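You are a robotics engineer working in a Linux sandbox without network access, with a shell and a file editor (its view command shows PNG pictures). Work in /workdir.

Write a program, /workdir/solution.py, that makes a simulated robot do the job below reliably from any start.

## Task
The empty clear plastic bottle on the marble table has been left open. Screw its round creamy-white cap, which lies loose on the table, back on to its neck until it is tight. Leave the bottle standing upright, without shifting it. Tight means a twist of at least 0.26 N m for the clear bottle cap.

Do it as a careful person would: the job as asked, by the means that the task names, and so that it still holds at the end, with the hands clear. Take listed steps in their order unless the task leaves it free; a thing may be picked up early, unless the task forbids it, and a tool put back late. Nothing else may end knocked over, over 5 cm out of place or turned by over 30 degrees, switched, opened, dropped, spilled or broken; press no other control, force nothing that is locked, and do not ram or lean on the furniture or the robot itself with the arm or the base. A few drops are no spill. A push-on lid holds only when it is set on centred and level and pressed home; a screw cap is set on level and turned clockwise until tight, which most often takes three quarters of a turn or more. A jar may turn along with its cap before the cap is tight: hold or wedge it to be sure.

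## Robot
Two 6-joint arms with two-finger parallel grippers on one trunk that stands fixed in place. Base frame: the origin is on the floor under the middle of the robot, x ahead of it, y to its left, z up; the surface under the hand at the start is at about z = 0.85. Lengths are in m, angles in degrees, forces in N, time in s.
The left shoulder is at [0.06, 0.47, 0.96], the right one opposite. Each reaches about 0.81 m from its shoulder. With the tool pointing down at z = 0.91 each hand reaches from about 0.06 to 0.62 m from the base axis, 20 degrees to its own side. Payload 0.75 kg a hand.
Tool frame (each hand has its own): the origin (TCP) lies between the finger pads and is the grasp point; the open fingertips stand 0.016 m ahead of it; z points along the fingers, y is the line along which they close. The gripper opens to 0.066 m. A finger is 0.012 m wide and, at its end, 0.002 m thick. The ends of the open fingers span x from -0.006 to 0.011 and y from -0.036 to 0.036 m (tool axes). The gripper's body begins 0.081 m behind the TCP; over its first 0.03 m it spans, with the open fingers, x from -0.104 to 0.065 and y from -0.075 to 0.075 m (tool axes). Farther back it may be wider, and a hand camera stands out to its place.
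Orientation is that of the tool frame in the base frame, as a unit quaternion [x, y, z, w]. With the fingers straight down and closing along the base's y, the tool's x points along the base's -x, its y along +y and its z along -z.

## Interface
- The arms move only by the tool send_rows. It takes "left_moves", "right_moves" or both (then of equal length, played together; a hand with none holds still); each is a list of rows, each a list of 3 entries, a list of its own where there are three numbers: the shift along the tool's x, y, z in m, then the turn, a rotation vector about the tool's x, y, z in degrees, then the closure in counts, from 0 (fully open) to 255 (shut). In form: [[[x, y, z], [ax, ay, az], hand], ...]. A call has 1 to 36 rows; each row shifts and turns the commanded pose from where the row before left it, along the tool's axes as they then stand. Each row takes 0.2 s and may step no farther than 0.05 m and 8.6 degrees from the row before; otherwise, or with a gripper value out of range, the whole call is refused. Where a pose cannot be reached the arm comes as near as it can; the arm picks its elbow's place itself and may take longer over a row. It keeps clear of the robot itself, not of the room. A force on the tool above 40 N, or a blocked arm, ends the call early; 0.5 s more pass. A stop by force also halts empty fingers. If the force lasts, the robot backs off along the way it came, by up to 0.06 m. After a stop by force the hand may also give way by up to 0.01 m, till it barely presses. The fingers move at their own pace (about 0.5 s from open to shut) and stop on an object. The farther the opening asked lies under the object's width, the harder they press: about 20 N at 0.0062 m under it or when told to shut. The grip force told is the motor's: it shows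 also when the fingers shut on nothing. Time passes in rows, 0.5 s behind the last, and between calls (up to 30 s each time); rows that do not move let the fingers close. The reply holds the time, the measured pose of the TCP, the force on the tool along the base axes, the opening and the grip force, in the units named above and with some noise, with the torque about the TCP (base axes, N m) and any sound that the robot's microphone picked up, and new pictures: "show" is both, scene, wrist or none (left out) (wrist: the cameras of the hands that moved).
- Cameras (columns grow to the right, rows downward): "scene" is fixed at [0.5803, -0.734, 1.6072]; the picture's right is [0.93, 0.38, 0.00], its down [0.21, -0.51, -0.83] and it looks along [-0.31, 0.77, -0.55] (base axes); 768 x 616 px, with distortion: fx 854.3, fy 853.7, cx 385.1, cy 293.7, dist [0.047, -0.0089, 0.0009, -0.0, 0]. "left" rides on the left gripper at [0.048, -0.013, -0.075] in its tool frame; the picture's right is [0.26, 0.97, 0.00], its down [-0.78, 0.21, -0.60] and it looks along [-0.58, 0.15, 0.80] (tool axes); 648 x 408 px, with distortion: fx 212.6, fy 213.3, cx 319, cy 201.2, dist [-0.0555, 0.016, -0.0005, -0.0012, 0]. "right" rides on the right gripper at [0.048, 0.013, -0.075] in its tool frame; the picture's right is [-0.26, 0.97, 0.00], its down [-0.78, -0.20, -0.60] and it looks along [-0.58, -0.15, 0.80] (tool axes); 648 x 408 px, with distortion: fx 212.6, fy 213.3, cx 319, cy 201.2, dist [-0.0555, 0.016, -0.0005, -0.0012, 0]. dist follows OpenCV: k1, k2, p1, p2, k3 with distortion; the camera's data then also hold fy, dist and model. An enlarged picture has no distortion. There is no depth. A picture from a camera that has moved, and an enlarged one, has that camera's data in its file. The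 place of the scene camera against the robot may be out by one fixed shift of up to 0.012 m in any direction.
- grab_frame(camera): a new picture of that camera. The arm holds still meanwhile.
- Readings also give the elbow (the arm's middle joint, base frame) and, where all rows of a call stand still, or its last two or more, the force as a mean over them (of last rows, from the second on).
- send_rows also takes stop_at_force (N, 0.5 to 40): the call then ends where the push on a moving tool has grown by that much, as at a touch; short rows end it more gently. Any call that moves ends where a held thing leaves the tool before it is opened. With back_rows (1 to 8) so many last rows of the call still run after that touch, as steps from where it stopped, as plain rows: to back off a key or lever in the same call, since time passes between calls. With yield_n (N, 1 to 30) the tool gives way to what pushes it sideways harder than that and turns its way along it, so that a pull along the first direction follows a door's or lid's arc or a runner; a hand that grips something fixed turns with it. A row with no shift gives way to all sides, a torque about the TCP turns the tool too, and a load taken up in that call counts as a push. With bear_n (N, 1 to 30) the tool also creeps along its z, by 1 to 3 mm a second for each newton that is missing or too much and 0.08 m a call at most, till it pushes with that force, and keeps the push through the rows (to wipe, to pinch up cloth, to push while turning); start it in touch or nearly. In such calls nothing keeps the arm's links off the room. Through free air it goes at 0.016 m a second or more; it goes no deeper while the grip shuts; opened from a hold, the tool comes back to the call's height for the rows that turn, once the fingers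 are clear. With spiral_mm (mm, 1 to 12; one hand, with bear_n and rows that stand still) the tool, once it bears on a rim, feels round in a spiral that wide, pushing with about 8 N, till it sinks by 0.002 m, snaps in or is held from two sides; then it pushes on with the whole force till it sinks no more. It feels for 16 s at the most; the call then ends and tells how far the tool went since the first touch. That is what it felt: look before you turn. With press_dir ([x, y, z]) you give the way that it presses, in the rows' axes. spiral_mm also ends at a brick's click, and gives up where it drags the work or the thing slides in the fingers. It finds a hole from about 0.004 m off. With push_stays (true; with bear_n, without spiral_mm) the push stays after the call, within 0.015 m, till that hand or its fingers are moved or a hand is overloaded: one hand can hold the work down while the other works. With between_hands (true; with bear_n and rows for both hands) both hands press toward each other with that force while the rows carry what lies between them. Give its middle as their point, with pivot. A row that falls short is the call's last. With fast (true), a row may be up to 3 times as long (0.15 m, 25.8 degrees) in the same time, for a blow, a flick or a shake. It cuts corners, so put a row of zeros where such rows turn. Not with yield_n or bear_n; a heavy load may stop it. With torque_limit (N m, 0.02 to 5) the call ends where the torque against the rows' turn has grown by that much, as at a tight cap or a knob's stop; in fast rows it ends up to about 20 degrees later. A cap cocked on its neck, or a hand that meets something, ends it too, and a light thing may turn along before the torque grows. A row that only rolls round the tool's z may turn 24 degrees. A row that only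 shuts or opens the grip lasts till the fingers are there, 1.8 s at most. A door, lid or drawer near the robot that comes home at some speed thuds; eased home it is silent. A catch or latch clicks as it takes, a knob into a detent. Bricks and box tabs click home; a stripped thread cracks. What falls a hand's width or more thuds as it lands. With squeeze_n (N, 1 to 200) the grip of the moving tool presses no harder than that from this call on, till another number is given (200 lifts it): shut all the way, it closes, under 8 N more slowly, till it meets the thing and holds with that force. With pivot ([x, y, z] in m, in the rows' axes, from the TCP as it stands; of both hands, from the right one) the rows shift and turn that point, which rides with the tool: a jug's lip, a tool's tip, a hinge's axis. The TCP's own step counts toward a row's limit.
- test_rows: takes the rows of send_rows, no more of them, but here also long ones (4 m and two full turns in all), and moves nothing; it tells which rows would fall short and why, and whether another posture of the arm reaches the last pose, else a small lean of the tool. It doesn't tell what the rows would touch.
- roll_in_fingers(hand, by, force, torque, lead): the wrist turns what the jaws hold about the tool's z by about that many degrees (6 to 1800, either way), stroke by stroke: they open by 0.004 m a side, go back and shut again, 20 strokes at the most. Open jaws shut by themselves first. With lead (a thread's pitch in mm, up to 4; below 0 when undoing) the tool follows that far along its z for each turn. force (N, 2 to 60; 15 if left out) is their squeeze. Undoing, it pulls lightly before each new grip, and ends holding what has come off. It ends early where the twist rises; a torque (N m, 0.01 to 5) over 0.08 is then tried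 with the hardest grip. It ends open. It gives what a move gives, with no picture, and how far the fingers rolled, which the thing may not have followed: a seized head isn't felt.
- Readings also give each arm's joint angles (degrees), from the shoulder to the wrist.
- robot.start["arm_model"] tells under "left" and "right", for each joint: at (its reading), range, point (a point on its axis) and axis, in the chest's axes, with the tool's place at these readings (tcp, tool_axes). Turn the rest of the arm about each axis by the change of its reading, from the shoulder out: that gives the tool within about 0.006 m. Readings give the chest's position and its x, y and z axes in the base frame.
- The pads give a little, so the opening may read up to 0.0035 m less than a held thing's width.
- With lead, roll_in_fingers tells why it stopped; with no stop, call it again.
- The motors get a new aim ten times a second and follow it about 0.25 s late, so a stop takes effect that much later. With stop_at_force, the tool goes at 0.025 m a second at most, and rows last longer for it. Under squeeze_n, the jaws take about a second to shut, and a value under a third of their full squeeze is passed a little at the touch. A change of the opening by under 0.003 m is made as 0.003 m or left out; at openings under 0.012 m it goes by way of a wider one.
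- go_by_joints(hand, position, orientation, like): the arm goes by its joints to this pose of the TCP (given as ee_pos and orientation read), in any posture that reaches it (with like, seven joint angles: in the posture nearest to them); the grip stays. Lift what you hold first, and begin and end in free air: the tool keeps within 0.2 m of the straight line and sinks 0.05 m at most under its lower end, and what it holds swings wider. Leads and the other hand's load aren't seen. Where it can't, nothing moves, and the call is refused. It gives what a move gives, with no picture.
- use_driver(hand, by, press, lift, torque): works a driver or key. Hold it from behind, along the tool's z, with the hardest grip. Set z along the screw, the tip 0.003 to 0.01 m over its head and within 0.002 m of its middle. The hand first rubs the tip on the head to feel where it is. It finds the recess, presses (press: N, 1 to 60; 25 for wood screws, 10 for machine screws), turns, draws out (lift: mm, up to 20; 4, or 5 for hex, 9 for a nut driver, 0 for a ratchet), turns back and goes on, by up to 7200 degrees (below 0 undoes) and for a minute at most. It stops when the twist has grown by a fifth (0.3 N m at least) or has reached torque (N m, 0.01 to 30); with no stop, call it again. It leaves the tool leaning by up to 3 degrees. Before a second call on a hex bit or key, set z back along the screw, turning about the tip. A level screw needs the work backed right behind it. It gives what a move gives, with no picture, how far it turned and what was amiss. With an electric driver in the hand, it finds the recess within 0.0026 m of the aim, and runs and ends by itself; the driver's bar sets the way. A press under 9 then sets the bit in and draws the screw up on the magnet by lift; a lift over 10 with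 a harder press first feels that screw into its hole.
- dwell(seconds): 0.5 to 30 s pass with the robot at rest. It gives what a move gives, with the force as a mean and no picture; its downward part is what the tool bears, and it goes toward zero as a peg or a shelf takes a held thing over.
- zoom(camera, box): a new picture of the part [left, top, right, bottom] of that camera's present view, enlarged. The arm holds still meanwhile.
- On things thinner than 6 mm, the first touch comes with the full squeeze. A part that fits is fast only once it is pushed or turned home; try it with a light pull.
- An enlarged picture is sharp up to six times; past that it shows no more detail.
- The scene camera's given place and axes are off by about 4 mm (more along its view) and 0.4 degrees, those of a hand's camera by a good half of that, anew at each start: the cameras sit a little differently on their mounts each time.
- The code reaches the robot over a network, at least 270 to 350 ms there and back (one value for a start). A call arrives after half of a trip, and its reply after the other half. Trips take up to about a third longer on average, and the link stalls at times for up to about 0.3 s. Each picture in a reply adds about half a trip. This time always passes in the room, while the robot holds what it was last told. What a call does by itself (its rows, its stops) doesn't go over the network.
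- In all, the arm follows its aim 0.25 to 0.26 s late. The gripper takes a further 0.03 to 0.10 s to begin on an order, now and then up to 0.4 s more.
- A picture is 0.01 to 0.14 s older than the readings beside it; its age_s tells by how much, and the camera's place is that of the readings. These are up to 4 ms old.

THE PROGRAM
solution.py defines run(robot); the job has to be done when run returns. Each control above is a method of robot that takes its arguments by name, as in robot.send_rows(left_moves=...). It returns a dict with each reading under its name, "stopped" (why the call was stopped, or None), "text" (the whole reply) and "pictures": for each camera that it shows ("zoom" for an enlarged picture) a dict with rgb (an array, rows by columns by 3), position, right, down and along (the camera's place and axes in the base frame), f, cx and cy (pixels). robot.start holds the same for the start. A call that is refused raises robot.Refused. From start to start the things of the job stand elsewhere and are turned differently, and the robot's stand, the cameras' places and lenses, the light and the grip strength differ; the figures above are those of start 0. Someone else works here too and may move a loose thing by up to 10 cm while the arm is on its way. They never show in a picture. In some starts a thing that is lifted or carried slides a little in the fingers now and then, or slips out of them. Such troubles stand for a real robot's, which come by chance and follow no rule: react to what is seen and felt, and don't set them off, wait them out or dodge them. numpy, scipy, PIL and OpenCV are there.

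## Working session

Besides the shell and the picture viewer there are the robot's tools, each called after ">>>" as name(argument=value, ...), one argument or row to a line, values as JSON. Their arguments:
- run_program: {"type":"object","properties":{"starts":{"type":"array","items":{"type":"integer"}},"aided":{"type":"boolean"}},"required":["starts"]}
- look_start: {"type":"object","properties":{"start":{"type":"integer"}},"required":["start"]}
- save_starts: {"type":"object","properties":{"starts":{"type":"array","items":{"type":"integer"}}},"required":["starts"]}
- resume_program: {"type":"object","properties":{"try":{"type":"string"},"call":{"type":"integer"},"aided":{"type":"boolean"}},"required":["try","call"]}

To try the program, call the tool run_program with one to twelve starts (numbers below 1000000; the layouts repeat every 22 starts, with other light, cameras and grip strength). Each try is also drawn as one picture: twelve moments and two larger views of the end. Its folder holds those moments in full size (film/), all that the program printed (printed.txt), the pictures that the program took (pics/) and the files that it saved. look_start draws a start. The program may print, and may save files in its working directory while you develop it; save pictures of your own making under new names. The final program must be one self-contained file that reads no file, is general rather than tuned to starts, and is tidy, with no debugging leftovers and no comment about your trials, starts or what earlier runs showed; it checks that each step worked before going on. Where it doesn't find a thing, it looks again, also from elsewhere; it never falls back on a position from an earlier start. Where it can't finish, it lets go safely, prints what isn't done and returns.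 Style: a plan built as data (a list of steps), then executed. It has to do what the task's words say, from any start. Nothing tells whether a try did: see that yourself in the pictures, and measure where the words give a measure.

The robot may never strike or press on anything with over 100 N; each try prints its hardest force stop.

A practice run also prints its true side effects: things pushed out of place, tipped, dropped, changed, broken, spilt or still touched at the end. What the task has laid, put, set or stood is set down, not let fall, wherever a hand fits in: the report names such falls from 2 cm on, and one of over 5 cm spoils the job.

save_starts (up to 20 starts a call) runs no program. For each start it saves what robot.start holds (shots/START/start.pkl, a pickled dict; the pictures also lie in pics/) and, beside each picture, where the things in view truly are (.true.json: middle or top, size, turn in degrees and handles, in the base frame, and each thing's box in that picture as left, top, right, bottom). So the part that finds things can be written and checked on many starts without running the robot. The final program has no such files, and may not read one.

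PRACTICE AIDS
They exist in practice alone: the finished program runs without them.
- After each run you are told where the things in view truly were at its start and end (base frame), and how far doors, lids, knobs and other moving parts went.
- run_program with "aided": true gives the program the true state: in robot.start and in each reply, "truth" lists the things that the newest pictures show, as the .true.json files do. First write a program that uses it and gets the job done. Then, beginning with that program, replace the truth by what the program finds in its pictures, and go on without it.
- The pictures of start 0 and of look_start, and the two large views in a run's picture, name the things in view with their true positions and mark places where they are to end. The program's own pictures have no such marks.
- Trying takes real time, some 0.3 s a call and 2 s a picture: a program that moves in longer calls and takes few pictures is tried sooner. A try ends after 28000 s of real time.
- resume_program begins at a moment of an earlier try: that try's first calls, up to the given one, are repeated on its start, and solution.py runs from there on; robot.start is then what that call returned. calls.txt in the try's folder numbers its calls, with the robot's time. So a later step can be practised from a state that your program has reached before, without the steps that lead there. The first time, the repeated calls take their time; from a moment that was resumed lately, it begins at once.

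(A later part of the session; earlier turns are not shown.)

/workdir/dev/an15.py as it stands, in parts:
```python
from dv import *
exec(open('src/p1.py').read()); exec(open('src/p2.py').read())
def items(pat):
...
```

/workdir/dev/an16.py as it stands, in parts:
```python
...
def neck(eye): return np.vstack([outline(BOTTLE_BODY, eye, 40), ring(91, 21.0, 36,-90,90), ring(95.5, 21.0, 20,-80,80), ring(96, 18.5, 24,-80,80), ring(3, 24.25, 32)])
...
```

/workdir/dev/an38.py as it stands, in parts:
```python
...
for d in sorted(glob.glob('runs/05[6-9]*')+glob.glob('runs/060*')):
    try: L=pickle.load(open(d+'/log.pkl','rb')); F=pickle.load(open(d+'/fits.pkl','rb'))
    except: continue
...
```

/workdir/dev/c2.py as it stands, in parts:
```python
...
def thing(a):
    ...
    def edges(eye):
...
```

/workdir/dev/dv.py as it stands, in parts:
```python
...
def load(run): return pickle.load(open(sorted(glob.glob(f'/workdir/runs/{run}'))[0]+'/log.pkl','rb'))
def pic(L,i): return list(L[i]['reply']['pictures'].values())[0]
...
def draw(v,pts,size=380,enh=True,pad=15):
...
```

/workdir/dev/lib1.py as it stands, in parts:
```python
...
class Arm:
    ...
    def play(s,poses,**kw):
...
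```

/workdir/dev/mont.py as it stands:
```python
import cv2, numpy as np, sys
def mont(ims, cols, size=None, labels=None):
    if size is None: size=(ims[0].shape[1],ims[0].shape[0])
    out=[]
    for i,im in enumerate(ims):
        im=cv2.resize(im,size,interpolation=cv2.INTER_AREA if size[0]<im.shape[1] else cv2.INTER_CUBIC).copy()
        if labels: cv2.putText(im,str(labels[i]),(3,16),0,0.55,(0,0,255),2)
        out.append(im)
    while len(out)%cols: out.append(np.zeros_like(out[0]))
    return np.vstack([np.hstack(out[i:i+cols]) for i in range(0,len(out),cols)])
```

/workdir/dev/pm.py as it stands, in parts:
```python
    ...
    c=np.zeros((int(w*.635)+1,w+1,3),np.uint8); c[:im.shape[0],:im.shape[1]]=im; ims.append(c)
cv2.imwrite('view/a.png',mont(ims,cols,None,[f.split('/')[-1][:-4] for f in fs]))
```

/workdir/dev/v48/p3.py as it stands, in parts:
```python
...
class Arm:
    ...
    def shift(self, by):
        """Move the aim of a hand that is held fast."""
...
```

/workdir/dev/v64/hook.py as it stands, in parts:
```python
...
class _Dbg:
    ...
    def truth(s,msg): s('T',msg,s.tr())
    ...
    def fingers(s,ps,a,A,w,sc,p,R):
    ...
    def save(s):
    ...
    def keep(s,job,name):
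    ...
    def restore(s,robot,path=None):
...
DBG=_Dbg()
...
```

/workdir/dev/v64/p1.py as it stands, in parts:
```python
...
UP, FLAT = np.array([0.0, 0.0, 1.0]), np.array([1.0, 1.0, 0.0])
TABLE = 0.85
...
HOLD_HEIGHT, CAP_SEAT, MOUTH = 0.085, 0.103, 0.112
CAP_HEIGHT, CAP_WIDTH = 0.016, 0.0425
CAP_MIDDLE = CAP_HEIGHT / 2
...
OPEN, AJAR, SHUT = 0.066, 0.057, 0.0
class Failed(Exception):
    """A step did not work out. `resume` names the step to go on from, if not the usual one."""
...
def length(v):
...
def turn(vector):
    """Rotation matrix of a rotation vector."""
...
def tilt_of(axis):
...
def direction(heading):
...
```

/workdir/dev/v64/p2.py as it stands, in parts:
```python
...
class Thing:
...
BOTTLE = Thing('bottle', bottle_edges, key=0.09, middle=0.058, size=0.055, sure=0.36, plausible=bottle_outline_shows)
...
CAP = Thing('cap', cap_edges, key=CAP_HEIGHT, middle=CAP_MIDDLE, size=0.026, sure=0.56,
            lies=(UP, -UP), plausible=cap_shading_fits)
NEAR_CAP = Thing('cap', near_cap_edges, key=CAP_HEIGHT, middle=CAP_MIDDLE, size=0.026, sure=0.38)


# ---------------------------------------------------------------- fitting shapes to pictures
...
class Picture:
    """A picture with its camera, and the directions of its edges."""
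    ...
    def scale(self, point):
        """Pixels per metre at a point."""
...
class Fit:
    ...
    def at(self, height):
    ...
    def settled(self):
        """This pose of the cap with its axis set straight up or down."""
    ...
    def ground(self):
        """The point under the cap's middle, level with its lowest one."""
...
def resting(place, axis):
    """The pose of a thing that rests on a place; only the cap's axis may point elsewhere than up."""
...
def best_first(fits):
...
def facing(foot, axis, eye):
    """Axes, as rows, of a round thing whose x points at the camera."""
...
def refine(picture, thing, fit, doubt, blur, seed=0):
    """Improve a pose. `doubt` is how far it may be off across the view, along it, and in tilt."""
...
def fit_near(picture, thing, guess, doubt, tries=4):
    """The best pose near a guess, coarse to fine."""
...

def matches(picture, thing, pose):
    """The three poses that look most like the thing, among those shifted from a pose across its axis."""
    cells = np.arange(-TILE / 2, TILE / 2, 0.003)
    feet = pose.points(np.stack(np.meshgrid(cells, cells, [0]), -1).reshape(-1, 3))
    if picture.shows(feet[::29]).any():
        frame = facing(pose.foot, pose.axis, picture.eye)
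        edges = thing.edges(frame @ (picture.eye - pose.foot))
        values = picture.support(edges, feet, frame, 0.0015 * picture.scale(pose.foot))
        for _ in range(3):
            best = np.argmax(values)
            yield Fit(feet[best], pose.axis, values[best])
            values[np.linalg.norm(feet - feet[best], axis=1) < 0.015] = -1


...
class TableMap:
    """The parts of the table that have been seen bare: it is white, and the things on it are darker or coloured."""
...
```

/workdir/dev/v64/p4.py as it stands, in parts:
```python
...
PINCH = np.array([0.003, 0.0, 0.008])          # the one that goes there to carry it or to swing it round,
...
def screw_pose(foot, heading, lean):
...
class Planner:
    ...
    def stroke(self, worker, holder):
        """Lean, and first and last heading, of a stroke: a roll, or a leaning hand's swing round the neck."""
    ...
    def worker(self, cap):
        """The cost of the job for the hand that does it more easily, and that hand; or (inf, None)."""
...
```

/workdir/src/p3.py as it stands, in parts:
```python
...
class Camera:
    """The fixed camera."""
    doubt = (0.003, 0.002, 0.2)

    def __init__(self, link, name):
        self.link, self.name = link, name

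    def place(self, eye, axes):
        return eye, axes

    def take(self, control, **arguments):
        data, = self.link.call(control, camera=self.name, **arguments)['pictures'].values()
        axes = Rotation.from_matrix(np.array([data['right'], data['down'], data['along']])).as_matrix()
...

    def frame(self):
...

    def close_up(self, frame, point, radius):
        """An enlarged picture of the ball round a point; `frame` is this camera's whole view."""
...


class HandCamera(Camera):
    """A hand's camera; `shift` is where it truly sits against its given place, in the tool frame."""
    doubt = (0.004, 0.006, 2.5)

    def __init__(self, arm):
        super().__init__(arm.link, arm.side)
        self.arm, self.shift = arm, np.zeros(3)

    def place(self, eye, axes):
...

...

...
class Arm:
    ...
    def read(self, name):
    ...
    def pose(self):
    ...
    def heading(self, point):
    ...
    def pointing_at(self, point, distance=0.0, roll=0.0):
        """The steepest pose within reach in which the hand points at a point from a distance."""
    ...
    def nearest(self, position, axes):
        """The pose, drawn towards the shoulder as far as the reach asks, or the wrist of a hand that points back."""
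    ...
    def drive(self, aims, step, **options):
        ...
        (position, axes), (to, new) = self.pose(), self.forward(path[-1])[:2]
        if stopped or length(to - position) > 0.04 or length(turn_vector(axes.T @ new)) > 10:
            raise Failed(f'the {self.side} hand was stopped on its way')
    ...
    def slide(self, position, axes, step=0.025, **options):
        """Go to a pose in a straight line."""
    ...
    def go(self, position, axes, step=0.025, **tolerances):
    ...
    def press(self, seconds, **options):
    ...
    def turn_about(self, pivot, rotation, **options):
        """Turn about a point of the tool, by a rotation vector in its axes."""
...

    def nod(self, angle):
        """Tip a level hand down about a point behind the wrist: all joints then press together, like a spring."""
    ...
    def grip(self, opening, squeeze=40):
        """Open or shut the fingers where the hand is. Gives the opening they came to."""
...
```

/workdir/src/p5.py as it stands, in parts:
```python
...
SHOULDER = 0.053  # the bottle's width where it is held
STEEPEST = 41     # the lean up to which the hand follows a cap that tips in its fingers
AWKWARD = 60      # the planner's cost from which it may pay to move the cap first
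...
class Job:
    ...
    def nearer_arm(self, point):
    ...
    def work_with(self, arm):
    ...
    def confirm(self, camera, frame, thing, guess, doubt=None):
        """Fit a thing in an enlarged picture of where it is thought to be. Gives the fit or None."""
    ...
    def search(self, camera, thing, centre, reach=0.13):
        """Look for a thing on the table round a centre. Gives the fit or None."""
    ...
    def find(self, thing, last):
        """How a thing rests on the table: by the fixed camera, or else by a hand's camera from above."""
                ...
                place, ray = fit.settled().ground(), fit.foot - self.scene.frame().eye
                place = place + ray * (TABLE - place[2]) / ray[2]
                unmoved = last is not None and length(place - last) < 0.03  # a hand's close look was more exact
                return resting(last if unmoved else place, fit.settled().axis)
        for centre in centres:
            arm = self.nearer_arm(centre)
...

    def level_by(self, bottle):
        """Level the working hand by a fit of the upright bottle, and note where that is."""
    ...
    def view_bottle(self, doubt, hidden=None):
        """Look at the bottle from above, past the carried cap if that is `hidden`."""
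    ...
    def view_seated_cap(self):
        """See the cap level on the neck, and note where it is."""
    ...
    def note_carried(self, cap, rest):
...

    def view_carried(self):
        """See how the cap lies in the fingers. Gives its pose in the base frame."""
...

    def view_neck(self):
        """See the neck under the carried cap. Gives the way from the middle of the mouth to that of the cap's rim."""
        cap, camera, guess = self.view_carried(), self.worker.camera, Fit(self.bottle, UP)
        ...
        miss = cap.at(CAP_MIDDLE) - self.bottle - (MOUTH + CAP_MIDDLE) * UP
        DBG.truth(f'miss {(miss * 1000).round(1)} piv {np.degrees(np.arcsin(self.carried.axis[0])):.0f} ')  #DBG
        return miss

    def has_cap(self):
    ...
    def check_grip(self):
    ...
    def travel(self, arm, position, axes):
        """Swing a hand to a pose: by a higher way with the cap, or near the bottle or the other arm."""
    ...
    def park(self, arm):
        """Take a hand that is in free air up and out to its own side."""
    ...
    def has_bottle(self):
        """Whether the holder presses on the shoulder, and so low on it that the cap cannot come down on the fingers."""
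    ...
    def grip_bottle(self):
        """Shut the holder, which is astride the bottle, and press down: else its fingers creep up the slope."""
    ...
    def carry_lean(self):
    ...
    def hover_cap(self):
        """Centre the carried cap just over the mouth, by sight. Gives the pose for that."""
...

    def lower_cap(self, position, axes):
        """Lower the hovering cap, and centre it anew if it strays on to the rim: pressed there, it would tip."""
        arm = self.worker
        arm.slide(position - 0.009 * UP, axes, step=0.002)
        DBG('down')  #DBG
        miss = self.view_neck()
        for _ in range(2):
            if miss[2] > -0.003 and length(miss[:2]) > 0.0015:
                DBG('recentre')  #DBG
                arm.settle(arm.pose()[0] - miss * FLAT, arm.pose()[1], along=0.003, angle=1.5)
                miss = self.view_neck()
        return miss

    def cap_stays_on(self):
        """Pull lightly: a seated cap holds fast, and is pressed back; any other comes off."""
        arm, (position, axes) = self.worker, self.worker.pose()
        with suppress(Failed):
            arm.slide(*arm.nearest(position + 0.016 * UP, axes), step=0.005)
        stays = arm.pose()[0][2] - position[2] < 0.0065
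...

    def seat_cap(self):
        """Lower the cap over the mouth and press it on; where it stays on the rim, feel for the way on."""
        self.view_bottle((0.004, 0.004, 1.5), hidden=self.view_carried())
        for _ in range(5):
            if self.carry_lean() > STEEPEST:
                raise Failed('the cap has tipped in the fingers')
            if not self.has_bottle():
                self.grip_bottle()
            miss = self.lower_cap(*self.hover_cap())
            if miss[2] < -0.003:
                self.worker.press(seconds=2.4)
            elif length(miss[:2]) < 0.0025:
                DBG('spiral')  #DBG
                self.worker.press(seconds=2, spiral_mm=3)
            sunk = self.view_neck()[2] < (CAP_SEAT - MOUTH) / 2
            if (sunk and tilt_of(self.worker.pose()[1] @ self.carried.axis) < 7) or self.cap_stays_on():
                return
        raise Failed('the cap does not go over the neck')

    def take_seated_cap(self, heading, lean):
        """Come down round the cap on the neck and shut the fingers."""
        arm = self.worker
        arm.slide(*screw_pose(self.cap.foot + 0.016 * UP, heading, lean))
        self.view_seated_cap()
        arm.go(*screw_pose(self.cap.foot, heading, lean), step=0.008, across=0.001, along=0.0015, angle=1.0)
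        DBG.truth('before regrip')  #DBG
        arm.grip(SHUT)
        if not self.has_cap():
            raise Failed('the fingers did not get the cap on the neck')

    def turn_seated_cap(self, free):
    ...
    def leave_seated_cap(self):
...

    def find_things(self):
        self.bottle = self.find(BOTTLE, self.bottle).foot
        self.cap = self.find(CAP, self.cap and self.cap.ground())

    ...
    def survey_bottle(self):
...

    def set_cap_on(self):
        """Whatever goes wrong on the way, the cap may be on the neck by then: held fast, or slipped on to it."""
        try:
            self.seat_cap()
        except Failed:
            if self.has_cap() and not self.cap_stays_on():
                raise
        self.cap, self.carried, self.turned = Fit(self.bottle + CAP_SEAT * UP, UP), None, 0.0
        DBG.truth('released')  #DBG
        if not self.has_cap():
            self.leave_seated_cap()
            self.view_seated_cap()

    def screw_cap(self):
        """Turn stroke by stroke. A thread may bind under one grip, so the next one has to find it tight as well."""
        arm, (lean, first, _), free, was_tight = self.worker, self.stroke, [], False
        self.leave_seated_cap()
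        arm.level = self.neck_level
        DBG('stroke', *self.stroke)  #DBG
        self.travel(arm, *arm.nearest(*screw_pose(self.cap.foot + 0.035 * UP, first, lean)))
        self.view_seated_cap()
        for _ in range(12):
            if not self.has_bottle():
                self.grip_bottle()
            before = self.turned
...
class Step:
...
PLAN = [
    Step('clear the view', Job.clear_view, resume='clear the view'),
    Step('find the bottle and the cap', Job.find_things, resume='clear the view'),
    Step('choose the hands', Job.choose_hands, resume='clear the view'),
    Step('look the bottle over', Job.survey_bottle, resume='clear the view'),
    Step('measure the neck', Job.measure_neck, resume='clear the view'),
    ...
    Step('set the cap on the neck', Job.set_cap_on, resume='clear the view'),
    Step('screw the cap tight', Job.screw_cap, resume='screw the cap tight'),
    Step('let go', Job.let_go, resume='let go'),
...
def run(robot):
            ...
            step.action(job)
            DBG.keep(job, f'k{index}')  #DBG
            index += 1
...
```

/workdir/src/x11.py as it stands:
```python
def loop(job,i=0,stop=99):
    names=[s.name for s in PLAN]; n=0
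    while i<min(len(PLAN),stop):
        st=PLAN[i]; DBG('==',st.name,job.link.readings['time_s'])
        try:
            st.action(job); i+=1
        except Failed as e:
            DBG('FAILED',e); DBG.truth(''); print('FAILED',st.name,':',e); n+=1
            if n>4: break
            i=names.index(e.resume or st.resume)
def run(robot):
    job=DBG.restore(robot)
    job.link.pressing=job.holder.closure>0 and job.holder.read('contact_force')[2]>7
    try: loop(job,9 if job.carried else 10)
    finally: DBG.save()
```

```bash
cd /workdir; cat > dev/an39.py <<'P'
import glob,re,sys,numpy as np,pickle
from scipy.spatial.transform import Rotation as R
np.set_printoptions(precision=1,suppress=True,linewidth=200,floatmode='fixed',sign=' ')
for d in sorted(glob.glob('runs/0*')):
    if not (sys.argv[1]<=d[5:8]<=sys.argv[2]): continue
    try: L=pickle.load(open(d+'/log.pkl','rb'))
    except: continue
    for i,e in enumerate(L):
        if 'spiral_mm' in e['kw']:
            side='left' if 'left_moves' in e['kw'] else 'right'
            def G(s): return np.array(s[side+'_ee_pos'])+R.from_quat(s[side+'_orientation']).apply([.003,0,.008])
            a,b=G(L[i-1]['state']),G(e['state'])
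            u=a[:2]-[.06,.47 if side=='left' else -.47]; r=np.linalg.norm(u); u/=r; M=np.array([[*u,0],[-u[1],u[0],0],[0,0,1]])
            m=re.search(r'first touch: \[([^\]]*)\]',e['reply']['text']); w=np.array(m.group(1).split(','),float) if m else np.zeros(3)
            prev=[x for x in L[:i] if x['name']=='send_rows'][-1]
            print(d[5:],side[0],f'r{r:.2f}','prev rows',len(prev['kw'].get(side+'_moves',[])),'F0',(M@L[i-1]['state'][side+'_contact_force']),'before',M@(b-a-w)*1000,'after',M@w*1000,f"{e['state']['time_s']-L[i-1]['state']['time_s']:.0f}s",(e['reply']['stopped'] or '')[33:60])
P
python dev/an39.py 047 077
```

```text
047_start21 r r0.43 prev rows 9 F0 [ 1.2  0.4  8.6] before [ 0.0 -0.3 -0.5] after [-1.2 -2.3 -1.5] 19s 
047_start21 r r0.44 prev rows 12 F0 [  0.2   0.2  12.7] before [ 0.8  0.1 -0.2] after [ 5.2 -0.2 -1.9] 19s 
048_start16 r r0.56 prev rows 15 F0 [-4.7  0.6  3.0] before [  1.5  -1.7 -12.0] after [-3.8 -0.7 -0.2] 21s 
048_start5 r r0.52 prev rows 9 F0 [ 17.7   0.4  12.4] before [-0.1 -0.0 -0.0] after [-1.0 -0.6 -7.9] 7s t sank and bears again, or 
048_start6 l r0.55 prev rows 9 F0 [ 20.7   0.4  10.6] before [-0.0  0.0 -0.2] after [ 0.5 -0.1 -7.3] 7s  sank and bears again, or i
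048_start6 l r0.55 prev rows 19 F0 [ 7.6  0.3  5.3] before [ 0.6  0.4 -6.7] after [ 3.1  0.8  0.1] 21s 
052_start10 l r0.53 prev rows 4 F0 [19.4 -0.8  3.8] before [ 0.4  0.5 -6.5] after [ 0.8  0.7 -0.1] 20s 
052_start3 r r0.56 prev rows 12 F0 [ 4.6  1.9  6.3] before [ 0.8  0.2 -9.8] after [ 1.7 -0.9 -0.1] 21s 
052_start6 l r0.54 prev rows 9 F0 [ 7.3 -0.4  3.8] before [ 0.3  0.8 -7.0] after [-2.8  0.7 -0.6] 20s 
055_start3 r r0.56 prev rows 12 F0 [-7.3 -0.0  0.7] before [ 0.9 -0.2 -9.2] after [ 2.9 -1.1 -0.2] 20s 
055_start6 l r0.55 prev rows 12 F0 [ 12.4   0.8   5.6] before [ 0.4  1.1 -6.5] after [-4.1 -1.1 -0.3] 20s 
056_start16 l r0.62 prev rows 5 F0 [ 8.8  0.5  5.0] before [ 1.9  0.8 -7.5] after [ 0.2 -0.0 -0.4] 20s 
057_start117 r r0.42 prev rows 12 F0 [ 2.6 -0.9  5.8] before [ 0.1 -0.5 -7.1] after [ 0.2  0.0  0.0] 20s 
059_start121 r r0.52 prev rows 9 F0 [ 0.6  0.2  2.8] before [ 1.3 -0.8 -8.1] after [ 0.2 -0.7 -0.3] 20s 
059_start130 l r0.58 prev rows 4 F0 [ 5.1  0.1  5.8] before [ 1.0  0.1 -9.9] after [ 1.6  0.5 -0.2] 20s 
062_start121 r r0.46 prev rows 12 F0 [-5.0 -0.3  0.4] before [ 0.7 -0.2 -6.1] after [ 0.9 -0.3 -0.5] 20s 
062_start128 r r0.53 prev rows 12 F0 [-0.0  0.8  8.4] before [-0.0  0.4  0.4] after [ 4.1  1.6 -9.7] 10s t sank and bears again, or 
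063_start121 r r0.51 prev rows 15 F0 [ 2.5 -0.6  5.7] before [ 1.1  0.6 -8.0] after [ 1.1 -0.3  0.0] 20s 
063_start130 r r0.56 prev rows 12 F0 [ 7.2  0.4  6.4] before [ 0.6  0.1 -5.9] after [ 0.7 -0.6 -0.6] 20s 
064_start133 r r0.49 prev rows 9 F0 [-4.2  0.8  1.9] before [ 0.9 -0.7 -8.0] after [ 0.5  0.0 -0.1] 21s 
064_start134 r r0.52 prev rows 4 F0 [ 1.8  0.3  6.7] before [ 0.2  1.6 -6.2] after [ 3.8 -1.3 -0.5] 21s 
064_start134 r r0.53 prev rows 12 F0 [-0.4  0.1 13.2] before [ 0.0  0.1 -0.0] after [ -2.9   1.4 -11.0] 10s t sank and bears again, or 
064_start136 l r0.50 prev rows 12 F0 [-0.8  1.2  2.2] before [ 0.2  1.6 -8.0] after [ 0.0  0.0  0.0] 5s e force on the tool passed 
064_start137 r r0.50 prev rows 15 F0 [ 7.2 -0.2  5.8] before [ 1.2  0.7 -8.1] after [ 0.1 -1.0 -0.4] 20s 
064_start142 l r0.51 prev rows 12 F0 [-7.1 -0.6  0.1] before [ 0.8  0.4 -8.9] after [ 1.1  1.2 -0.2] 20s 
065_start145 l r0.52 prev rows 12 F0 [ 2.2 -0.1  8.5] before [ 0.4 -0.2 -0.5] after [ 0.7  0.2 -5.6] 7s  sank and bears again, or i
065_start145 l r0.52 prev rows 12 F0 [-4.3 -1.4  4.3] before [ 0.5  0.2 -0.4] after [ 1.1  2.1 -7.3] 8s  sank and bears again, or i
065_start145 l r0.51 prev rows 12 F0 [ 1.4 -0.2  3.4] before [ -1.3  -0.5 -14.5] after [ 0.7  1.1 -1.7] 11s  sank and bears again, or i
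065_start147 r r0.50 prev rows 12 F0 [ 3.8  0.2  6.1] before [ 1.4 -0.6 -6.1] after [ 0.6 -0.2 -1.4] 20s 
065_start147 r r0.50 prev rows 7 F0 [12.4 -0.5 -0.5] before [-0.1 -0.9 -5.9] after [-1.8  1.3 -1.4] 21s 
065_start148 r r0.48 prev rows 12 F0 [ 1.8 -0.3  5.7] before [ 1.1  0.2 -8.9] after [ 0.7  0.0 -0.3] 20s 
065_start151 l r0.52 prev rows 12 F0 [ 5.0 -0.7  4.5] before [ 0.7 -0.8 -7.9] after [-0.6 -0.2 -0.4] 20s 
068_start145 l r0.52 prev rows 2 F0 [ 9.2  1.0 -1.8] before [ 1.5  0.9 -9.6] after [-0.4 -0.7 -1.0] 21s 
069_start145 l r0.52 prev rows 2 F0 [-3.4  0.1 -3.0] before [ 2.5  0.1 -9.8] after [-2.2 -1.6 -1.1] 21s 
070_start147 r r0.50 prev rows 2 F0 [ 5.7 -0.4  2.6] before [  1.1   0.5 -10.0] after [ 0.0  0.0 -1.5] 21s 
071_start134 r r0.52 prev rows 2 F0 [-7.7 -0.2  1.7] before [ 2.5 -0.1 -9.0] after [ 1.1 -0.8 -0.3] 21s 
072_start145 l r0.52 prev rows 12 F0 [  4.4   1.8  17.0] before [ 0.5  0.1  0.1] after [-1.7 -1.2  0.2] 20s 
076_start134 r r0.52 prev rows 12 F0 [ 4.9  0.5  5.7] before [ 0.8 -0.2 -6.7] after [ 0.7 -0.3 -0.3] 21s 
077_start157 r r0.51 prev rows 2 F0 [ 1.4 -2.3 -2.0] before [ 0.9  0.7 -9.1] after [ 0.8 -0.4 -0.3] 21s 
077_start159 r r0.49 prev rows 5 F0 [ 6.5 -1.0  7.0] before [-0.2 -0.3 -9.9] after [ 0.5  0.2 -0.4] 21s 
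077_start162 r r0.51 prev rows 2 F0 [ 0.4  0.2 -2.5] before [ 3.9  1.3 -2.5] after [-0.0 -0.7 -5.2] 7s t sank and bears again, or 
```

```bash
cd /workdir; python - <<'P'
import glob,re,numpy as np
S=[];bad=[]
for d in sorted(glob.glob('runs/0*')):
    if d[5:8]<'041': continue
    try: T=open(d+'/log.txt').read().split('\n')
    except: continue
    for i,l in enumerate(T):
        if ' carried ' in l and 'fit cap' in T[i-1]:
            s=float(T[i-1].split()[4]); S.append(s)
            if s<0.48 : bad.append((d[5:],l.split()[0],s,'fit cap' in T[i-2] and T[i-2].split()[4],l.split('carried')[1]))
print(len(S),np.percentile(S,[0,1,5,25,50,75]))
for b in bad: print(*b)
P
cat src/x13.py; cat dev/dv.py | head -30
```

```text
664 [0.3    0.5363 0.6    0.65   0.695  0.73  ]
072_start145 [123] 0.32 0.31  [0.0028 0.0002 0.0025] [-22.5587  -1.419 ]
072_start145 [129] 0.32 0.3  [0.0028 0.0002 0.0025] [-22.5587  -1.419 ]
074_start134 [132] 0.44 0.37  [-0.0121  0.0035 -0.0015] [-52.0558  -3.5946]
074_start134 [145] 0.31 0.31  [-0.0121  0.0035 -0.0015] [-52.0558  -3.5946]
077_start162 [135] 0.3 0.32  [0.0042 0.0006 0.0061] [-22.2339   2.2873]
exec(open('/workdir/src/x11.py').read().split('def run')[0])
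def run(robot):
    job=DBG.restore(robot); job.link.pressing=True
    mode=open('/workdir/dev/mode').read().strip()
    vn,hv=job.view_neck,job.hover_cap
    if mode=='doubt':     # a seated cap is never believed
        def view():
            m=vn(); m[2]=max(m[2],-0.0055); return m
        job.view_neck=view
        def hover():
            p,a=hv(); return p+0.003*direction(job.worker.heading(job.bottle)),a
        job.hover_cap=hover
    if mode=='slip':
        def hover():
            p,a=hv(); job.worker.grip(0.05); job.worker.grip(SHUT); DBG.truth('slipped'); job.hover_cap=hv; return p,a
        job.hover_cap=hover
    if mode=='lost':
        def hover():
            p,a=hv(); job.worker.grip(0.052); DBG.truth('slipped'); job.hover_cap=hv; return p,a
        job.hover_cap=hover
    if mode=='abort':
        def hover():
            p,a=hv(); job.hover_cap=hv; raise Failed('test')
        job.hover_cap=hover
    try: loop(job,9)
    finally: DBG.save()
import pickle,glob,sys,time
sys.path.insert(0,'/workdir/dev')
import numpy as np, cv2
from mont import mont
np.set_printoptions(precision=4,suppress=True,linewidth=200)
def load(run): return pickle.load(open(sorted(glob.glob(f'/workdir/runs/{run}'))[0]+'/log.pkl','rb'))
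def pic(L,i): return list(L[i]['reply']['pictures'].values())[0]
def zooms(L): return [i for i,e in enumerate(L) if e['name']=='zoom']
def tB(e): return np.array(e['truth']['clear bottle']['centre'])-[0,0,0.056]
def tC(e): return np.array(e['truth']['clear bottle cap']['centre'])-[0,0,0.008]
def draw(v,pts,size=380,enh=True,pad=15):
    u=v.pixel(pts); H,W=v.grey.shape; lo=np.clip(u.min(0)-pad,0,[W-20,H-20]).astype(int); hi=np.clip(u.max(0)+pad,lo+20,[W,H]).astype(int)
    im=cv2.cvtColor(np.clip(128+700*(v.grey-cv2.GaussianBlur(v.grey,(0,0),8)),0,255).astype(np.uint8),8) if enh else v.data['rgb'][...,::-1]
    im=im[lo[1]:hi[1],lo[0]:hi[0]]; S=size/max(im.shape[:2])
    im=cv2.resize(np.ascontiguousarray(im),None,fx=S,fy=S,interpolation=cv2.INTER_CUBIC)
    for p in np.clip((u-lo+.5)*S-.5,-999,9999): cv2.circle(im,(int(p[0]*16),int(p[1]*16)),16,(0,0,255),-1,cv2.LINE_AA,4)
    c=np.zeros((size+1,size+1,3),np.uint8); c[:im.shape[0],:im.shape[1]]=im; return c
SS=(1,2,3,4,5,7,10,14,15,20)
```

```bash
cd /workdir; mkdir -p dev/v77; cp src/p?.py dev/v77/; cat > dev/t9.py <<'P'
from dv import *
exec(''.join(open(f'src/p{i}.py').read() for i in (1,2)))
ims=[];lab=[]
for run,calls in (('077_start162',[134]),('072_start145',[122]),('074_start134',[131,144]),('065_start145',None)):
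    d='runs/'+run; L=pickle.load(open(d+'/log.pkl','rb')); F=pickle.load(open(d+'/fits.pkl','rb'))
    T=open(d+'/log.txt').read().split('\n'); base=int(T[0].split(']')[0][1:]) if run[:3] in('072','074') else 0
    base=[int(l.split(']')[0][1:]) for l in T if ' fit ' in l][0]-F[0][0]
    if calls is None: continue
    for c in calls:
        k=[j for j,f in enumerate(F) if f[0]==c-base][0]; e=L[c-base]
        side=e['kw']['camera']
        prev=[f for f in F[:k] if f[1].startswith('cap') and float(f[1][4:])>0.43][-1]
        x=F[k][3]; p=prev[3]
        # previous pose against the camera
        foot=x['eye']+x['axes'].T@(p['axes']@(p['foot']-p['eye'])); axis=x['axes'].T@(p['axes']@p['axis'])
        data=dict(pic(L,c-base)); data['rgb']=cv2.imdecode(data['jpg'],1)
        P=Picture(data,x['eye'],x['axes']); y=Rotation.from_quat(e['state'][side+'_orientation']).as_matrix()[:,1]
        mid=foot+CAP_MIDDLE*axis; t=time.time(); fits=[]
        for tip in range(-45,46,15):
            a=turn(tip*y)@axis; fits.append(fit_near(P,NEAR_CAP,Fit(mid-CAP_MIDDLE*a,a),(0.004,0.004,6.0),tries=4))
        f=best_first(fits)[0]
        print(run,c,[round(g.score,2) for g in fits],np.degrees(np.arccos(f.axis@axis)).round(),((f.at(.008)-mid)*1000).round(1),round(time.time()-t,1))
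        Fr=facing(f.foot,f.axis,P.eye); ims.append(draw(P,f.foot+NEAR_CAP.edges(Fr@(P.eye-f.foot))[:,:3]@Fr,enh=False)); lab.append(f'{run} {c}')
cv2.imwrite('view/a.png',mont(ims,4,None,lab))
P
python dev/t9.py
```

```text
077_start162 134 [0.22, 0.26, 0.29, 0.27, 0.57, 0.57, 0.25] 23.0 [ 0.6  1.3 -0.1] 0.7
072_start145 122 [0.28, 0.28, 0.3, 0.31, 0.28, 0.27, 0.2] 3.0 [ 2.2 -2.9 -1.4] 0.7
074_start134 131 [0.24, 0.28, 0.37, 0.37, 0.44, 0.33, 0.27] 22.0 [ 2.2  8.4 11.8] 0.7
074_start134 144 [0.3, 0.39, 0.42, 0.31, 0.3, 0.24, 0.21] 5.0 [ 2.9  2.4 -0.2] 0.7
```

View /workdir/view/a.png

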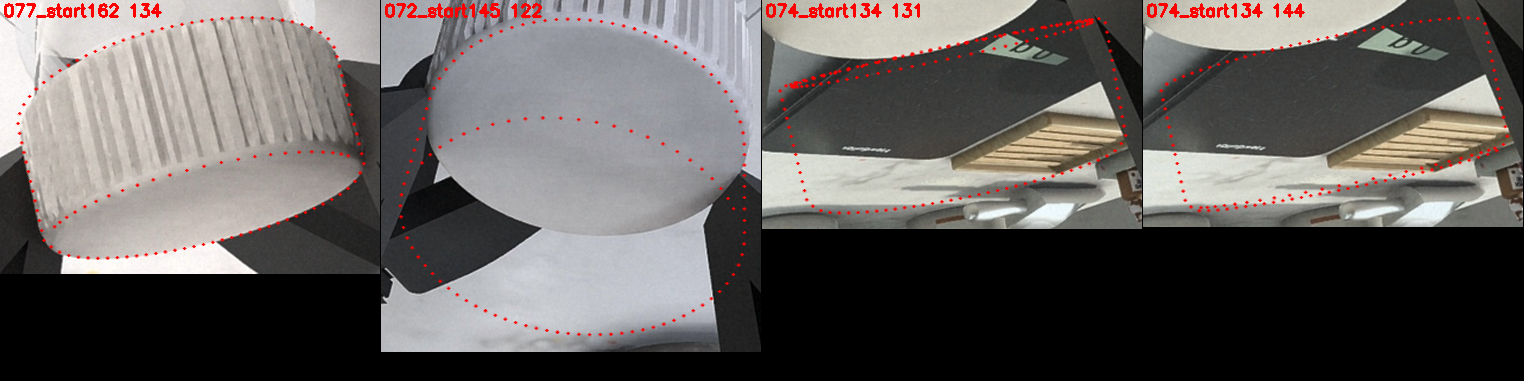

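```bash
cd /workdir; python - <<'P'
s=open('src/p2.py').read()
s=s.replace('''def matches(picture, thing, pose):''','''def fit_astray(picture, thing, guess):
    """The best pose of a thing that may have tipped and slid far from a guess."""
    random, blur = np.random.default_rng(0), 0.001 * picture.scale(guess.foot)
    starts = [Fit(guess.at(thing.middle) - thing.middle * axis + random.normal(0, 0.005, 3), axis)
              for axis in turn(random.normal(0, 16, (120, 3))) @ guess.axis]
    coarse = best_first(refine(picture, thing, start, (0.003, 0.004, 5.0), blur) for start in starts)
    return best_first(fit_near(picture, thing, fit, (0.002, 0.002, 3.0)) for fit in [guess, *coarse[:6]])[0]


def matches(picture, thing, pose):''')
open('src/p2.py','w').write(s)
s=open('dev/t9.py').read()
s=s.replace("[134]),('072_start145',[122]),('074_start134',[131,144]),('065_start145',None)","[135,144,151,165]),('072_start145',[123]),('074_start134',[132,145])")
a=s.index('        for tip in'); b=s.index('        print(')
s=s[:a]+'''        if run[:3]=='077' and c>140: foot,axis=np.array([0.3093,-0.0333,0.8469+.103]),UP; mid=foot+.008*UP
        f=fit_astray(P,NEAR_CAP,Fit(foot,axis)); fits=[f]
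'''+s[b:]
open('dev/t9.py','w').write(s)
P
python dev/t9.py
python - <<'P'
import glob,numpy as np
S=[]
for d in sorted(glob.glob('/workdir/runs/0*')):
    if d[-3:]=='162' or d.split('/')[-1][:3]<'055': continue
    try: T=open(d+'/log.txt').read().split('\n')
    except: continue
    for i,l in enumerate(T):
        if '] stroke' in l:
            f=[x for x in T[i:] if 'fit cap' in x]
            if f: S.append((float(f[0].split()[4]),np.linalg.norm(np.array(f[0].split('[')[3].split(']')[0].split(),float))))
print(len(S),np.percentile(S,[0,1,5,25,50,75,95,100],axis=0).T)
P
```

```text
077_start162 135 [0.57] 23.0 [ 0.7  1.3 -0.2] 1.8
077_start162 144 [0.56] 24.0 [4.  5.3 3.9] 1.8
077_start162 151 [0.56] 24.0 [4.1 5.  3.6] 1.8
077_start162 165 [0.57] 24.0 [3.9 5.  3.4] 1.8
072_start145 123 [0.59] 3.0 [  0.6  -1.  -16. ] 1.9
074_start134 132 [0.43] 21.0 [ 3.   8.9 11.8] 2.1
074_start134 145 [0.31] 8.0 [-0.7 -3.5 -0. ] 2.4
77 [[0.45       0.5412     0.608      0.68       0.73       0.75
  0.794      0.82      ]
 [0.2236068  0.39354796 0.50792156 1.20415946 1.7691806  2.20227155
  3.22107805 4.02243707]]
```

View /workdir/view/a.png

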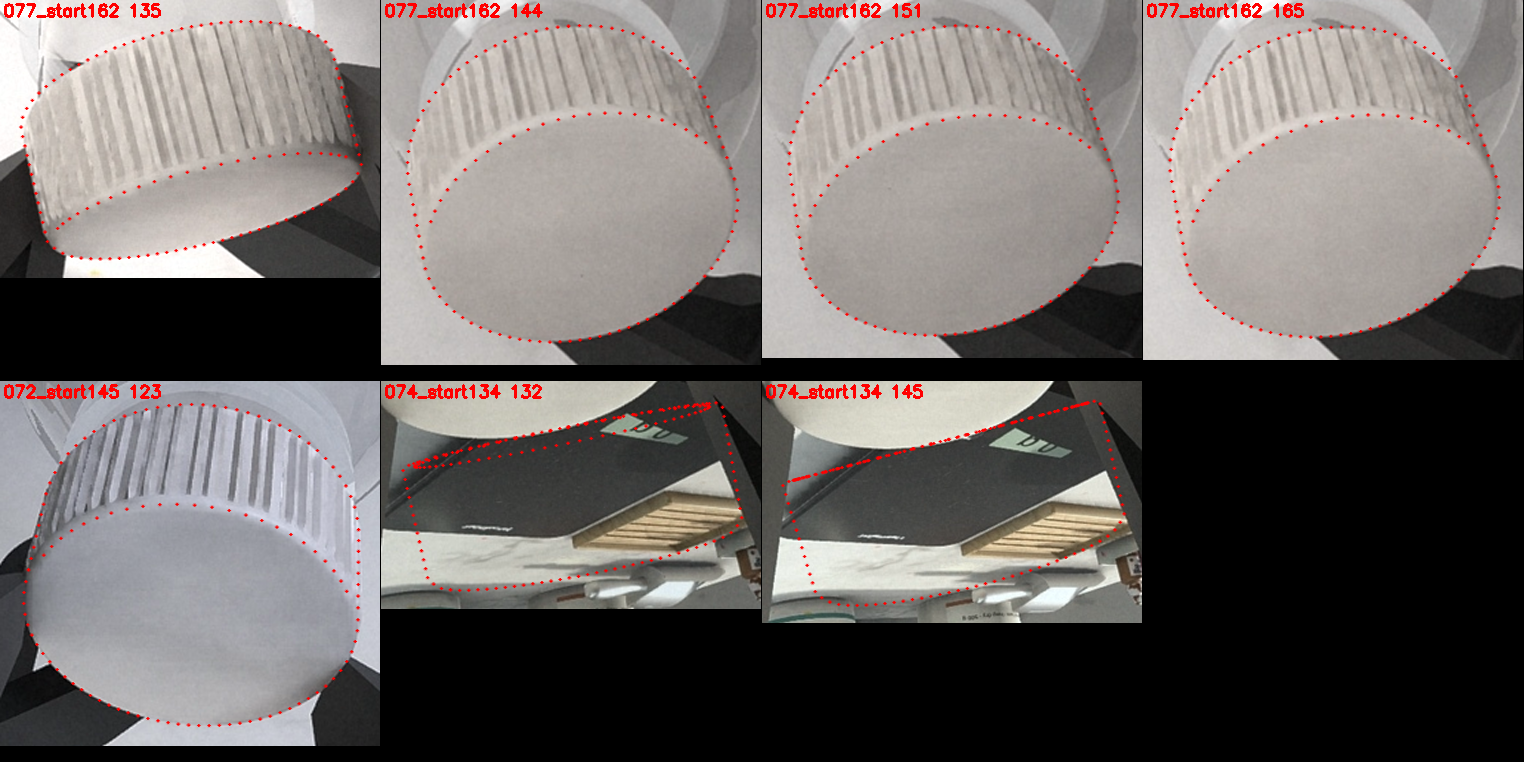

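```bash
cd /workdir; python - <<'P'
s=open('src/p2.py').read()
s=s.replace('''NEAR_CAP = Thing('cap', near_cap_edges, key=CAP_HEIGHT, middle=CAP_MIDDLE, size=0.026, sure=0.38)
''','''NEAR_CAP = Thing('cap', near_cap_edges, key=CAP_HEIGHT, middle=CAP_MIDDLE, size=0.026, sure=0.38)
HELD_CAP = replace(NEAR_CAP, sure=0.48)
''')
open('src/p2.py','w').write(s)

s=open('src/p3.py').read()
s=s.replace('''    """The fixed camera."""
    doubt = (0.003, 0.002, 0.2)

    def __init__(self, link, name):
        self.link, self.name = link, name

    def place(self, eye, axes):
        return eye, axes
''','''    """The fixed camera; `shift` is where it truly sits against its given place."""
    doubt = (0.003, 0.002, 0.2)

    def __init__(self, link, name):
        self.link, self.name, self.shift = link, name, np.zeros(3)

    def place(self, eye, axes):
        return eye + self.shift, axes
''')
s=s.replace('''    """A hand's camera; `shift` is where it truly sits against its given place, in the tool frame."""''','''    """A hand's camera; its `shift` is in the tool frame."""''')
s=s.replace("self.arm, self.shift = arm, np.zeros(3)","self.arm = arm")
s=s.replace('''    def nod(self, angle):''','''    def nudge(self, shift, **options):
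        """Shift the fingertips of a hand that points down a little sideways, by the wrist: it has the least play."""
        axes = self.pose()[1]
        x, y = np.linalg.solve(axes[:2, :2], shift[:2])
        self.turn_about(np.array([0, 0, -self.WRIST]), np.degrees([-y, x, 0]) / self.WRIST, **options)

    def nod(self, angle):''')
s=s.replace("length(to - position) > 0.04 or","length(to - position) > 0.06 or")
open('src/p3.py','w').write(s)

s=open('src/p5.py').read()
a=s.index('    def view_carried(self):'); b=s.index('    def view_neck(self):')
s=s[:a]+'''    def view_astray(self, guess, where):
        """Look closely for a cap that may have tipped or slid far from a guess."""
        camera = self.worker.camera
        picture = camera.close_up(camera.frame(), guess.at(CAP_MIDDLE), CAP.size + 0.015)
        fit = fit_astray(picture, NEAR_CAP, guess)
        DBG.fit(picture, NEAR_CAP, fit, 'astray')  #DBG
        if fit.score < NEAR_CAP.sure:
            raise Failed(f'the cap is not to be seen {where}', resume='clear the view')
        return fit

    def view_carried(self):
        """See how the cap lies in the fingers. Gives its pose in the base frame."""
        self.check_grip()
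        camera, (position, axes) = self.worker.camera, self.worker.pose()
        guess = Fit(position + axes @ self.carried.foot, axes @ self.carried.axis)
        fit = (self.confirm(camera, camera.frame(), HELD_CAP, guess, (0.002, 0.002, 3.0))
               or self.view_astray(guess, 'in the fingers'))
        self.note_carried(fit, self.rest)
        DBG('carried', self.carried.at(0.008), np.degrees(np.arcsin(self.carried.axis[:2])))  #DBG
        return fit

'''+s[b:]
s=s.replace('''        """See the neck under the carried cap. Gives the way from the middle of the mouth to that of the cap's rim."""''',
'''        """See the neck under the carried cap. Gives how far the cap is from where it is aimed to enter."""''')
s=s.replace('''        DBG.truth(f'miss {(miss * 1000).round(1)} piv {np.degrees(np.arcsin(self.carried.axis[0])):.0f} ')  #DBG
        return miss
''','''        DBG.truth(f'miss {(miss * 1000).round(1)} piv {np.degrees(np.arcsin(self.carried.axis[0])):.0f} ')  #DBG
        return miss + SHORT * direction(self.worker.heading(self.bottle))
''')
s=s.replace('''STEEPEST = 41 ''','''SHORT = 0.0007    # how far short of the neck the cap is aimed: a hand that presses down strays outward
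STEEPEST = 41 ''')
a=s.index('    def lower_cap(self'); b=s.index('    def cap_stays_on')
s=s[:a]+'''    def lower_cap(self, position, axes):
        """Lower the hovering cap and press it, centring it anew while it is on the rim. Gives whether it went on."""
        arm = self.worker
        arm.slide(position - 0.009 * UP, axes, step=0.002)
        DBG('down')  #DBG
        miss = self.view_neck()
        for again in range(3):
            if (again or miss[2] > -0.003) and length(miss[:2]) > 0.0005:
                DBG('recentre')  #DBG
                arm.nudge(-miss * min(1, 0.006 / length(miss[:2])))
            arm.press(seconds=2.4)
            DBG('spiral')  #DBG
            miss = self.view_neck()
            if miss[2] < (CAP_SEAT - MOUTH) / 2 and tilt_of(arm.pose()[1] @ self.carried.axis) < 7:
                return True
        return False

'''+s[b:]
a=s.index('    def seat_cap(self'); b=s.index('    def take_seated_cap')
s=s[:a]+'''    def seat_cap(self):
        self.view_bottle((0.004, 0.004, 1.5), hidden=self.view_carried())
        for _ in range(4):
            if self.carry_lean() > STEEPEST:
                raise Failed('the cap has tipped in the fingers')
            if not self.has_bottle():
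                self.grip_bottle()
            if self.lower_cap(*self.hover_cap()) or self.cap_stays_on():
                return
        raise Failed('the cap does not go over the neck')

    def retake_cap(self):
        """Pinch the cap that sits askew on the neck."""
        arm = self.worker
        axes = arm.pointing_at(self.cap.at(CAP_MIDDLE), 0.035)[1]
        self.travel(arm, *arm.nearest(self.cap.at(CAP_MIDDLE) - axes @ PINCH + 0.02 * UP, axes))
        self.cap = self.view_astray(self.cap, 'on the bottle')
        arm.go(self.cap.at(CAP_MIDDLE) - axes @ PINCH, axes, step=0.008, across=0.001, angle=1.5)
        arm.grip(SHUT)
        self.note_carried(self.cap, self.rest)

    def over_seated_cap(self):
        """Let go of the cap and take the hand to where a stroke begins, above it."""
        arm, (lean, first, _) = self.worker, self.stroke
        self.leave_seated_cap()
        arm.level = self.neck_level
        DBG('stroke', *self.stroke)  #DBG
        self.travel(arm, *arm.nearest(*screw_pose(self.cap.foot + 0.035 * UP, first, lean)))

'''+s[b:]
a=s.index('    def set_cap_on(self'); b=s.index('        for _ in range(12):')
s=s[:a]+'''    def set_cap_on(self):
        """Whatever goes wrong on the way, the cap may be on the neck by then: held fast, or slipped on to it."""
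        if not self.carried:
            self.retake_cap()
        try:
            self.seat_cap()
        except Failed:
            if self.has_cap() and not self.cap_stays_on():
                raise
        self.cap, self.carried, self.turned = Fit(self.bottle + CAP_SEAT * UP, UP), None, 0.0
        DBG.truth('released')  #DBG

    def check_seat(self):
        self.over_seated_cap()
        self.cap = self.view_astray(self.cap, 'on the bottle')
        if tilt_of(self.cap.axis) > 8:
            raise Failed('the cap sits askew')

    def screw_cap(self):
        """Turn stroke by stroke. A thread may bind under one grip, so the next one has to find it tight as well."""
        free, was_tight = [], False
        self.over_seated_cap()
        self.view_seated_cap()
'''+s[b:]
s=s.replace('''    Step('screw the cap tight',''','''    Step('see that the cap sits level', Job.check_seat, resume='set the cap on the neck'),
    Step('screw the cap tight',''')
s=s.replace('''    def find_things(self):
        self.bottle = self.find(BOTTLE, self.bottle).foot
''','''    def align_scene(self):
        """The fixed camera may be some cm out: shift it to see the bottle where a hand does from close by."""
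        if self.scene.shift.any():
            return
        self.bottle = seen = self.find(BOTTLE, self.bottle).foot
        self.work_with(self.nearer_arm(seen))
        self.survey_bottle()
        self.park(self.worker)
        if length(self.find(BOTTLE, seen).foot - seen) > 0.005:
            raise Failed('the bottle has moved')
        self.scene.shift, self.table = (self.bottle - seen) * FLAT, TableMap()
        DBG('scene shift', self.scene.shift)  #DBG

    def find_things(self):
        self.bottle = self.find(BOTTLE, self.bottle).foot
''')
s=s.replace('''    Step('find the bottle and the cap',''','''    Step('align the fixed camera', Job.align_scene, resume='clear the view'),
    Step('find the bottle and the cap',''')
s=s.replace("DBG.keep(job, f'k{index}')","DBG.keep(job, f'k{index}')")
open('src/p5.py','w').write(s)
P
cat src/x11.py
```

```text
def loop(job,i=0,stop=99):
    names=[s.name for s in PLAN]; n=0
    while i<min(len(PLAN),stop):
        st=PLAN[i]; DBG('==',st.name,job.link.readings['time_s'])
        try:
            st.action(job); i+=1
        except Failed as e:
            DBG('FAILED',e); DBG.truth(''); print('FAILED',st.name,':',e); n+=1
            if n>4: break
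            i=names.index(e.resume or st.resume)
def run(robot):
    job=DBG.restore(robot)
    job.link.pressing=job.holder.closure>0 and job.holder.read('contact_force')[2]>7
    try: loop(job,9 if job.carried else 10)
    finally: DBG.save()
```

```bash
cd /workdir; python - <<'P'
s=open('src/p5.py').read()
s=s.replace('''                place = place + ray * (TABLE - place[2]) / ray[2]
                unmoved = last is not None and length(place - last) < 0.03  # a hand's close look was more exact
                return resting(last if unmoved else place, fit.settled().axis)
''','''                return resting(place + ray * (TABLE - place[2]) / ray[2], fit.settled().axis)
''')
s=s.replace('''    def level_by(self, bottle):''','''    def find_again(self, thing, last):
        """Find a thing. If it has not moved, its last place stands: a hand's close look may have given that."""
        fit = self.find(thing, last)
        return resting(last, fit.axis) if last is not None and length(fit.ground() - last) < 0.02 else fit

    def level_by(self, bottle):''')
s=s.replace('''        self.bottle = self.find(BOTTLE, self.bottle).foot
        self.cap = self.find(CAP, self.cap and self.cap.ground())''','''        self.bottle = self.find_again(BOTTLE, self.bottle).foot
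        self.cap = self.find_again(CAP, self.cap and self.cap.ground())''')
open('src/p5.py','w').write(s)
open('src/x11.py','w').write('''def loop(job,first,stop=None):
    names=[s.name for s in PLAN]; n=0; i=names.index(first)
    while i<len(PLAN) and names[i]!=stop:
        st=PLAN[i]; DBG('==',st.name,job.link.readings['time_s'])
        try:
            st.action(job); i+=1
        except Failed as e:
            DBG('FAILED',e); DBG.truth(''); print('FAILED',st.name,':',e); n+=1
            if n>4: break
            i=names.index(e.resume or st.resume)
def run(robot):
    job=DBG.restore(robot)
    job.link.pressing=job.holder.closure>0 and job.holder.read('contact_force')[2]>7
    try: loop(job,'set the cap on the neck' if job.carried else 'see that the cap sits level')
    finally: DBG.save()
''')
open('src/x14.py','w').write('''exec(open('/workdir/src/x11.py').read().split('def run')[0])
def run(robot):
    """set the cap on with injected offsets, several times from one moment"""
    job=DBG.restore(robot); job.link.pressing=True
    r,t,blind=[float(v) for v in open('/workdir/dev/mode').read().split()]
    hv,nd=job.hover_cap,job.worker.nudge
    def hover():
        p,a=hv(); job.hover_cap=hv; h=job.worker.heading(job.bottle)
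        return p+r/1000*direction(h)+t/1000*direction(h+90),a
    def nudge(s): job.worker.nudge=nd
    job.hover_cap=hover
    if blind: job.worker.nudge=nudge
    try: loop(job,'set the cap on the neck','screw the cap tight')
    finally: DBG.save()
''')
P
dev/mk x11
```

```text
1779 solution.py
```

>>> resume_program(
  try="077_start162",
  call=137,
  aided=true,
)

```text
start 162: the program ran to its end; ended at 344 s after 121 calls; force stops 0; side effects: none; picture: runs/078_start162/film.png
truly, at the start (base frame, m): clear bottle middle [0.251, -0.014, 0.906], turned -170.0 degrees; clear bottle cap middle [0.47, 0.01, 0.858], turned -90.0 degrees; scale tare button middle [0.544, 0.065, 0.869], slid to -0.0 (shut 0.0, open 0.002); steel plate middle [0.583, -0.203, 0.864], turned -90.0 degrees; steel plate middle [0.583, -0.202, 0.86], turned -90.0 degrees; mint-stained paper cup middle [0.545, -0.366, 0.892], turned -90.0 degrees; clean paper cup middle [0.55, 0.3, 0.892], turned -80.0 degrees; scale middle [0.63, 0.12, 0.859], turned -90.0 degrees; purple-stained paper cup middle [0.643, -0.333, 0.892], turned -90.0 degrees; clean paper cup middle [0.54, 0.395, 0.892], turned -125.0 degrees
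truly, at the end (base frame, m): clear bottle middle [0.307, -0.032, 0.906], turned -168.0 degrees; clear bottle cap middle [0.307, -0.032, 0.957], turned 24.0 degrees; clean paper cup middle [0.55, 0.3, 0.892], turned -80.0 degrees; clean paper cup middle [0.54, 0.395, 0.892], turned -125.0 degrees; mint-stained paper cup middle [0.545, -0.366, 0.892], turned -90.0 degrees; clean paper cup middle [0.55, 0.49, 0.892], turned -40.0 degrees; scale tare button middle [0.544, 0.065, 0.869], slid to -0.0 (shut 0.0, open 0.002)
truly, parts that move: scale tare button slides from 0 (shut) to 2 (open) mm: -0 at the start, -0 to -0 on the way, -0 at the end
/workdir/runs/077_start162/k9.pkl 3.000000000000022
FAILED see that the cap sits level : the cap sits askew
```

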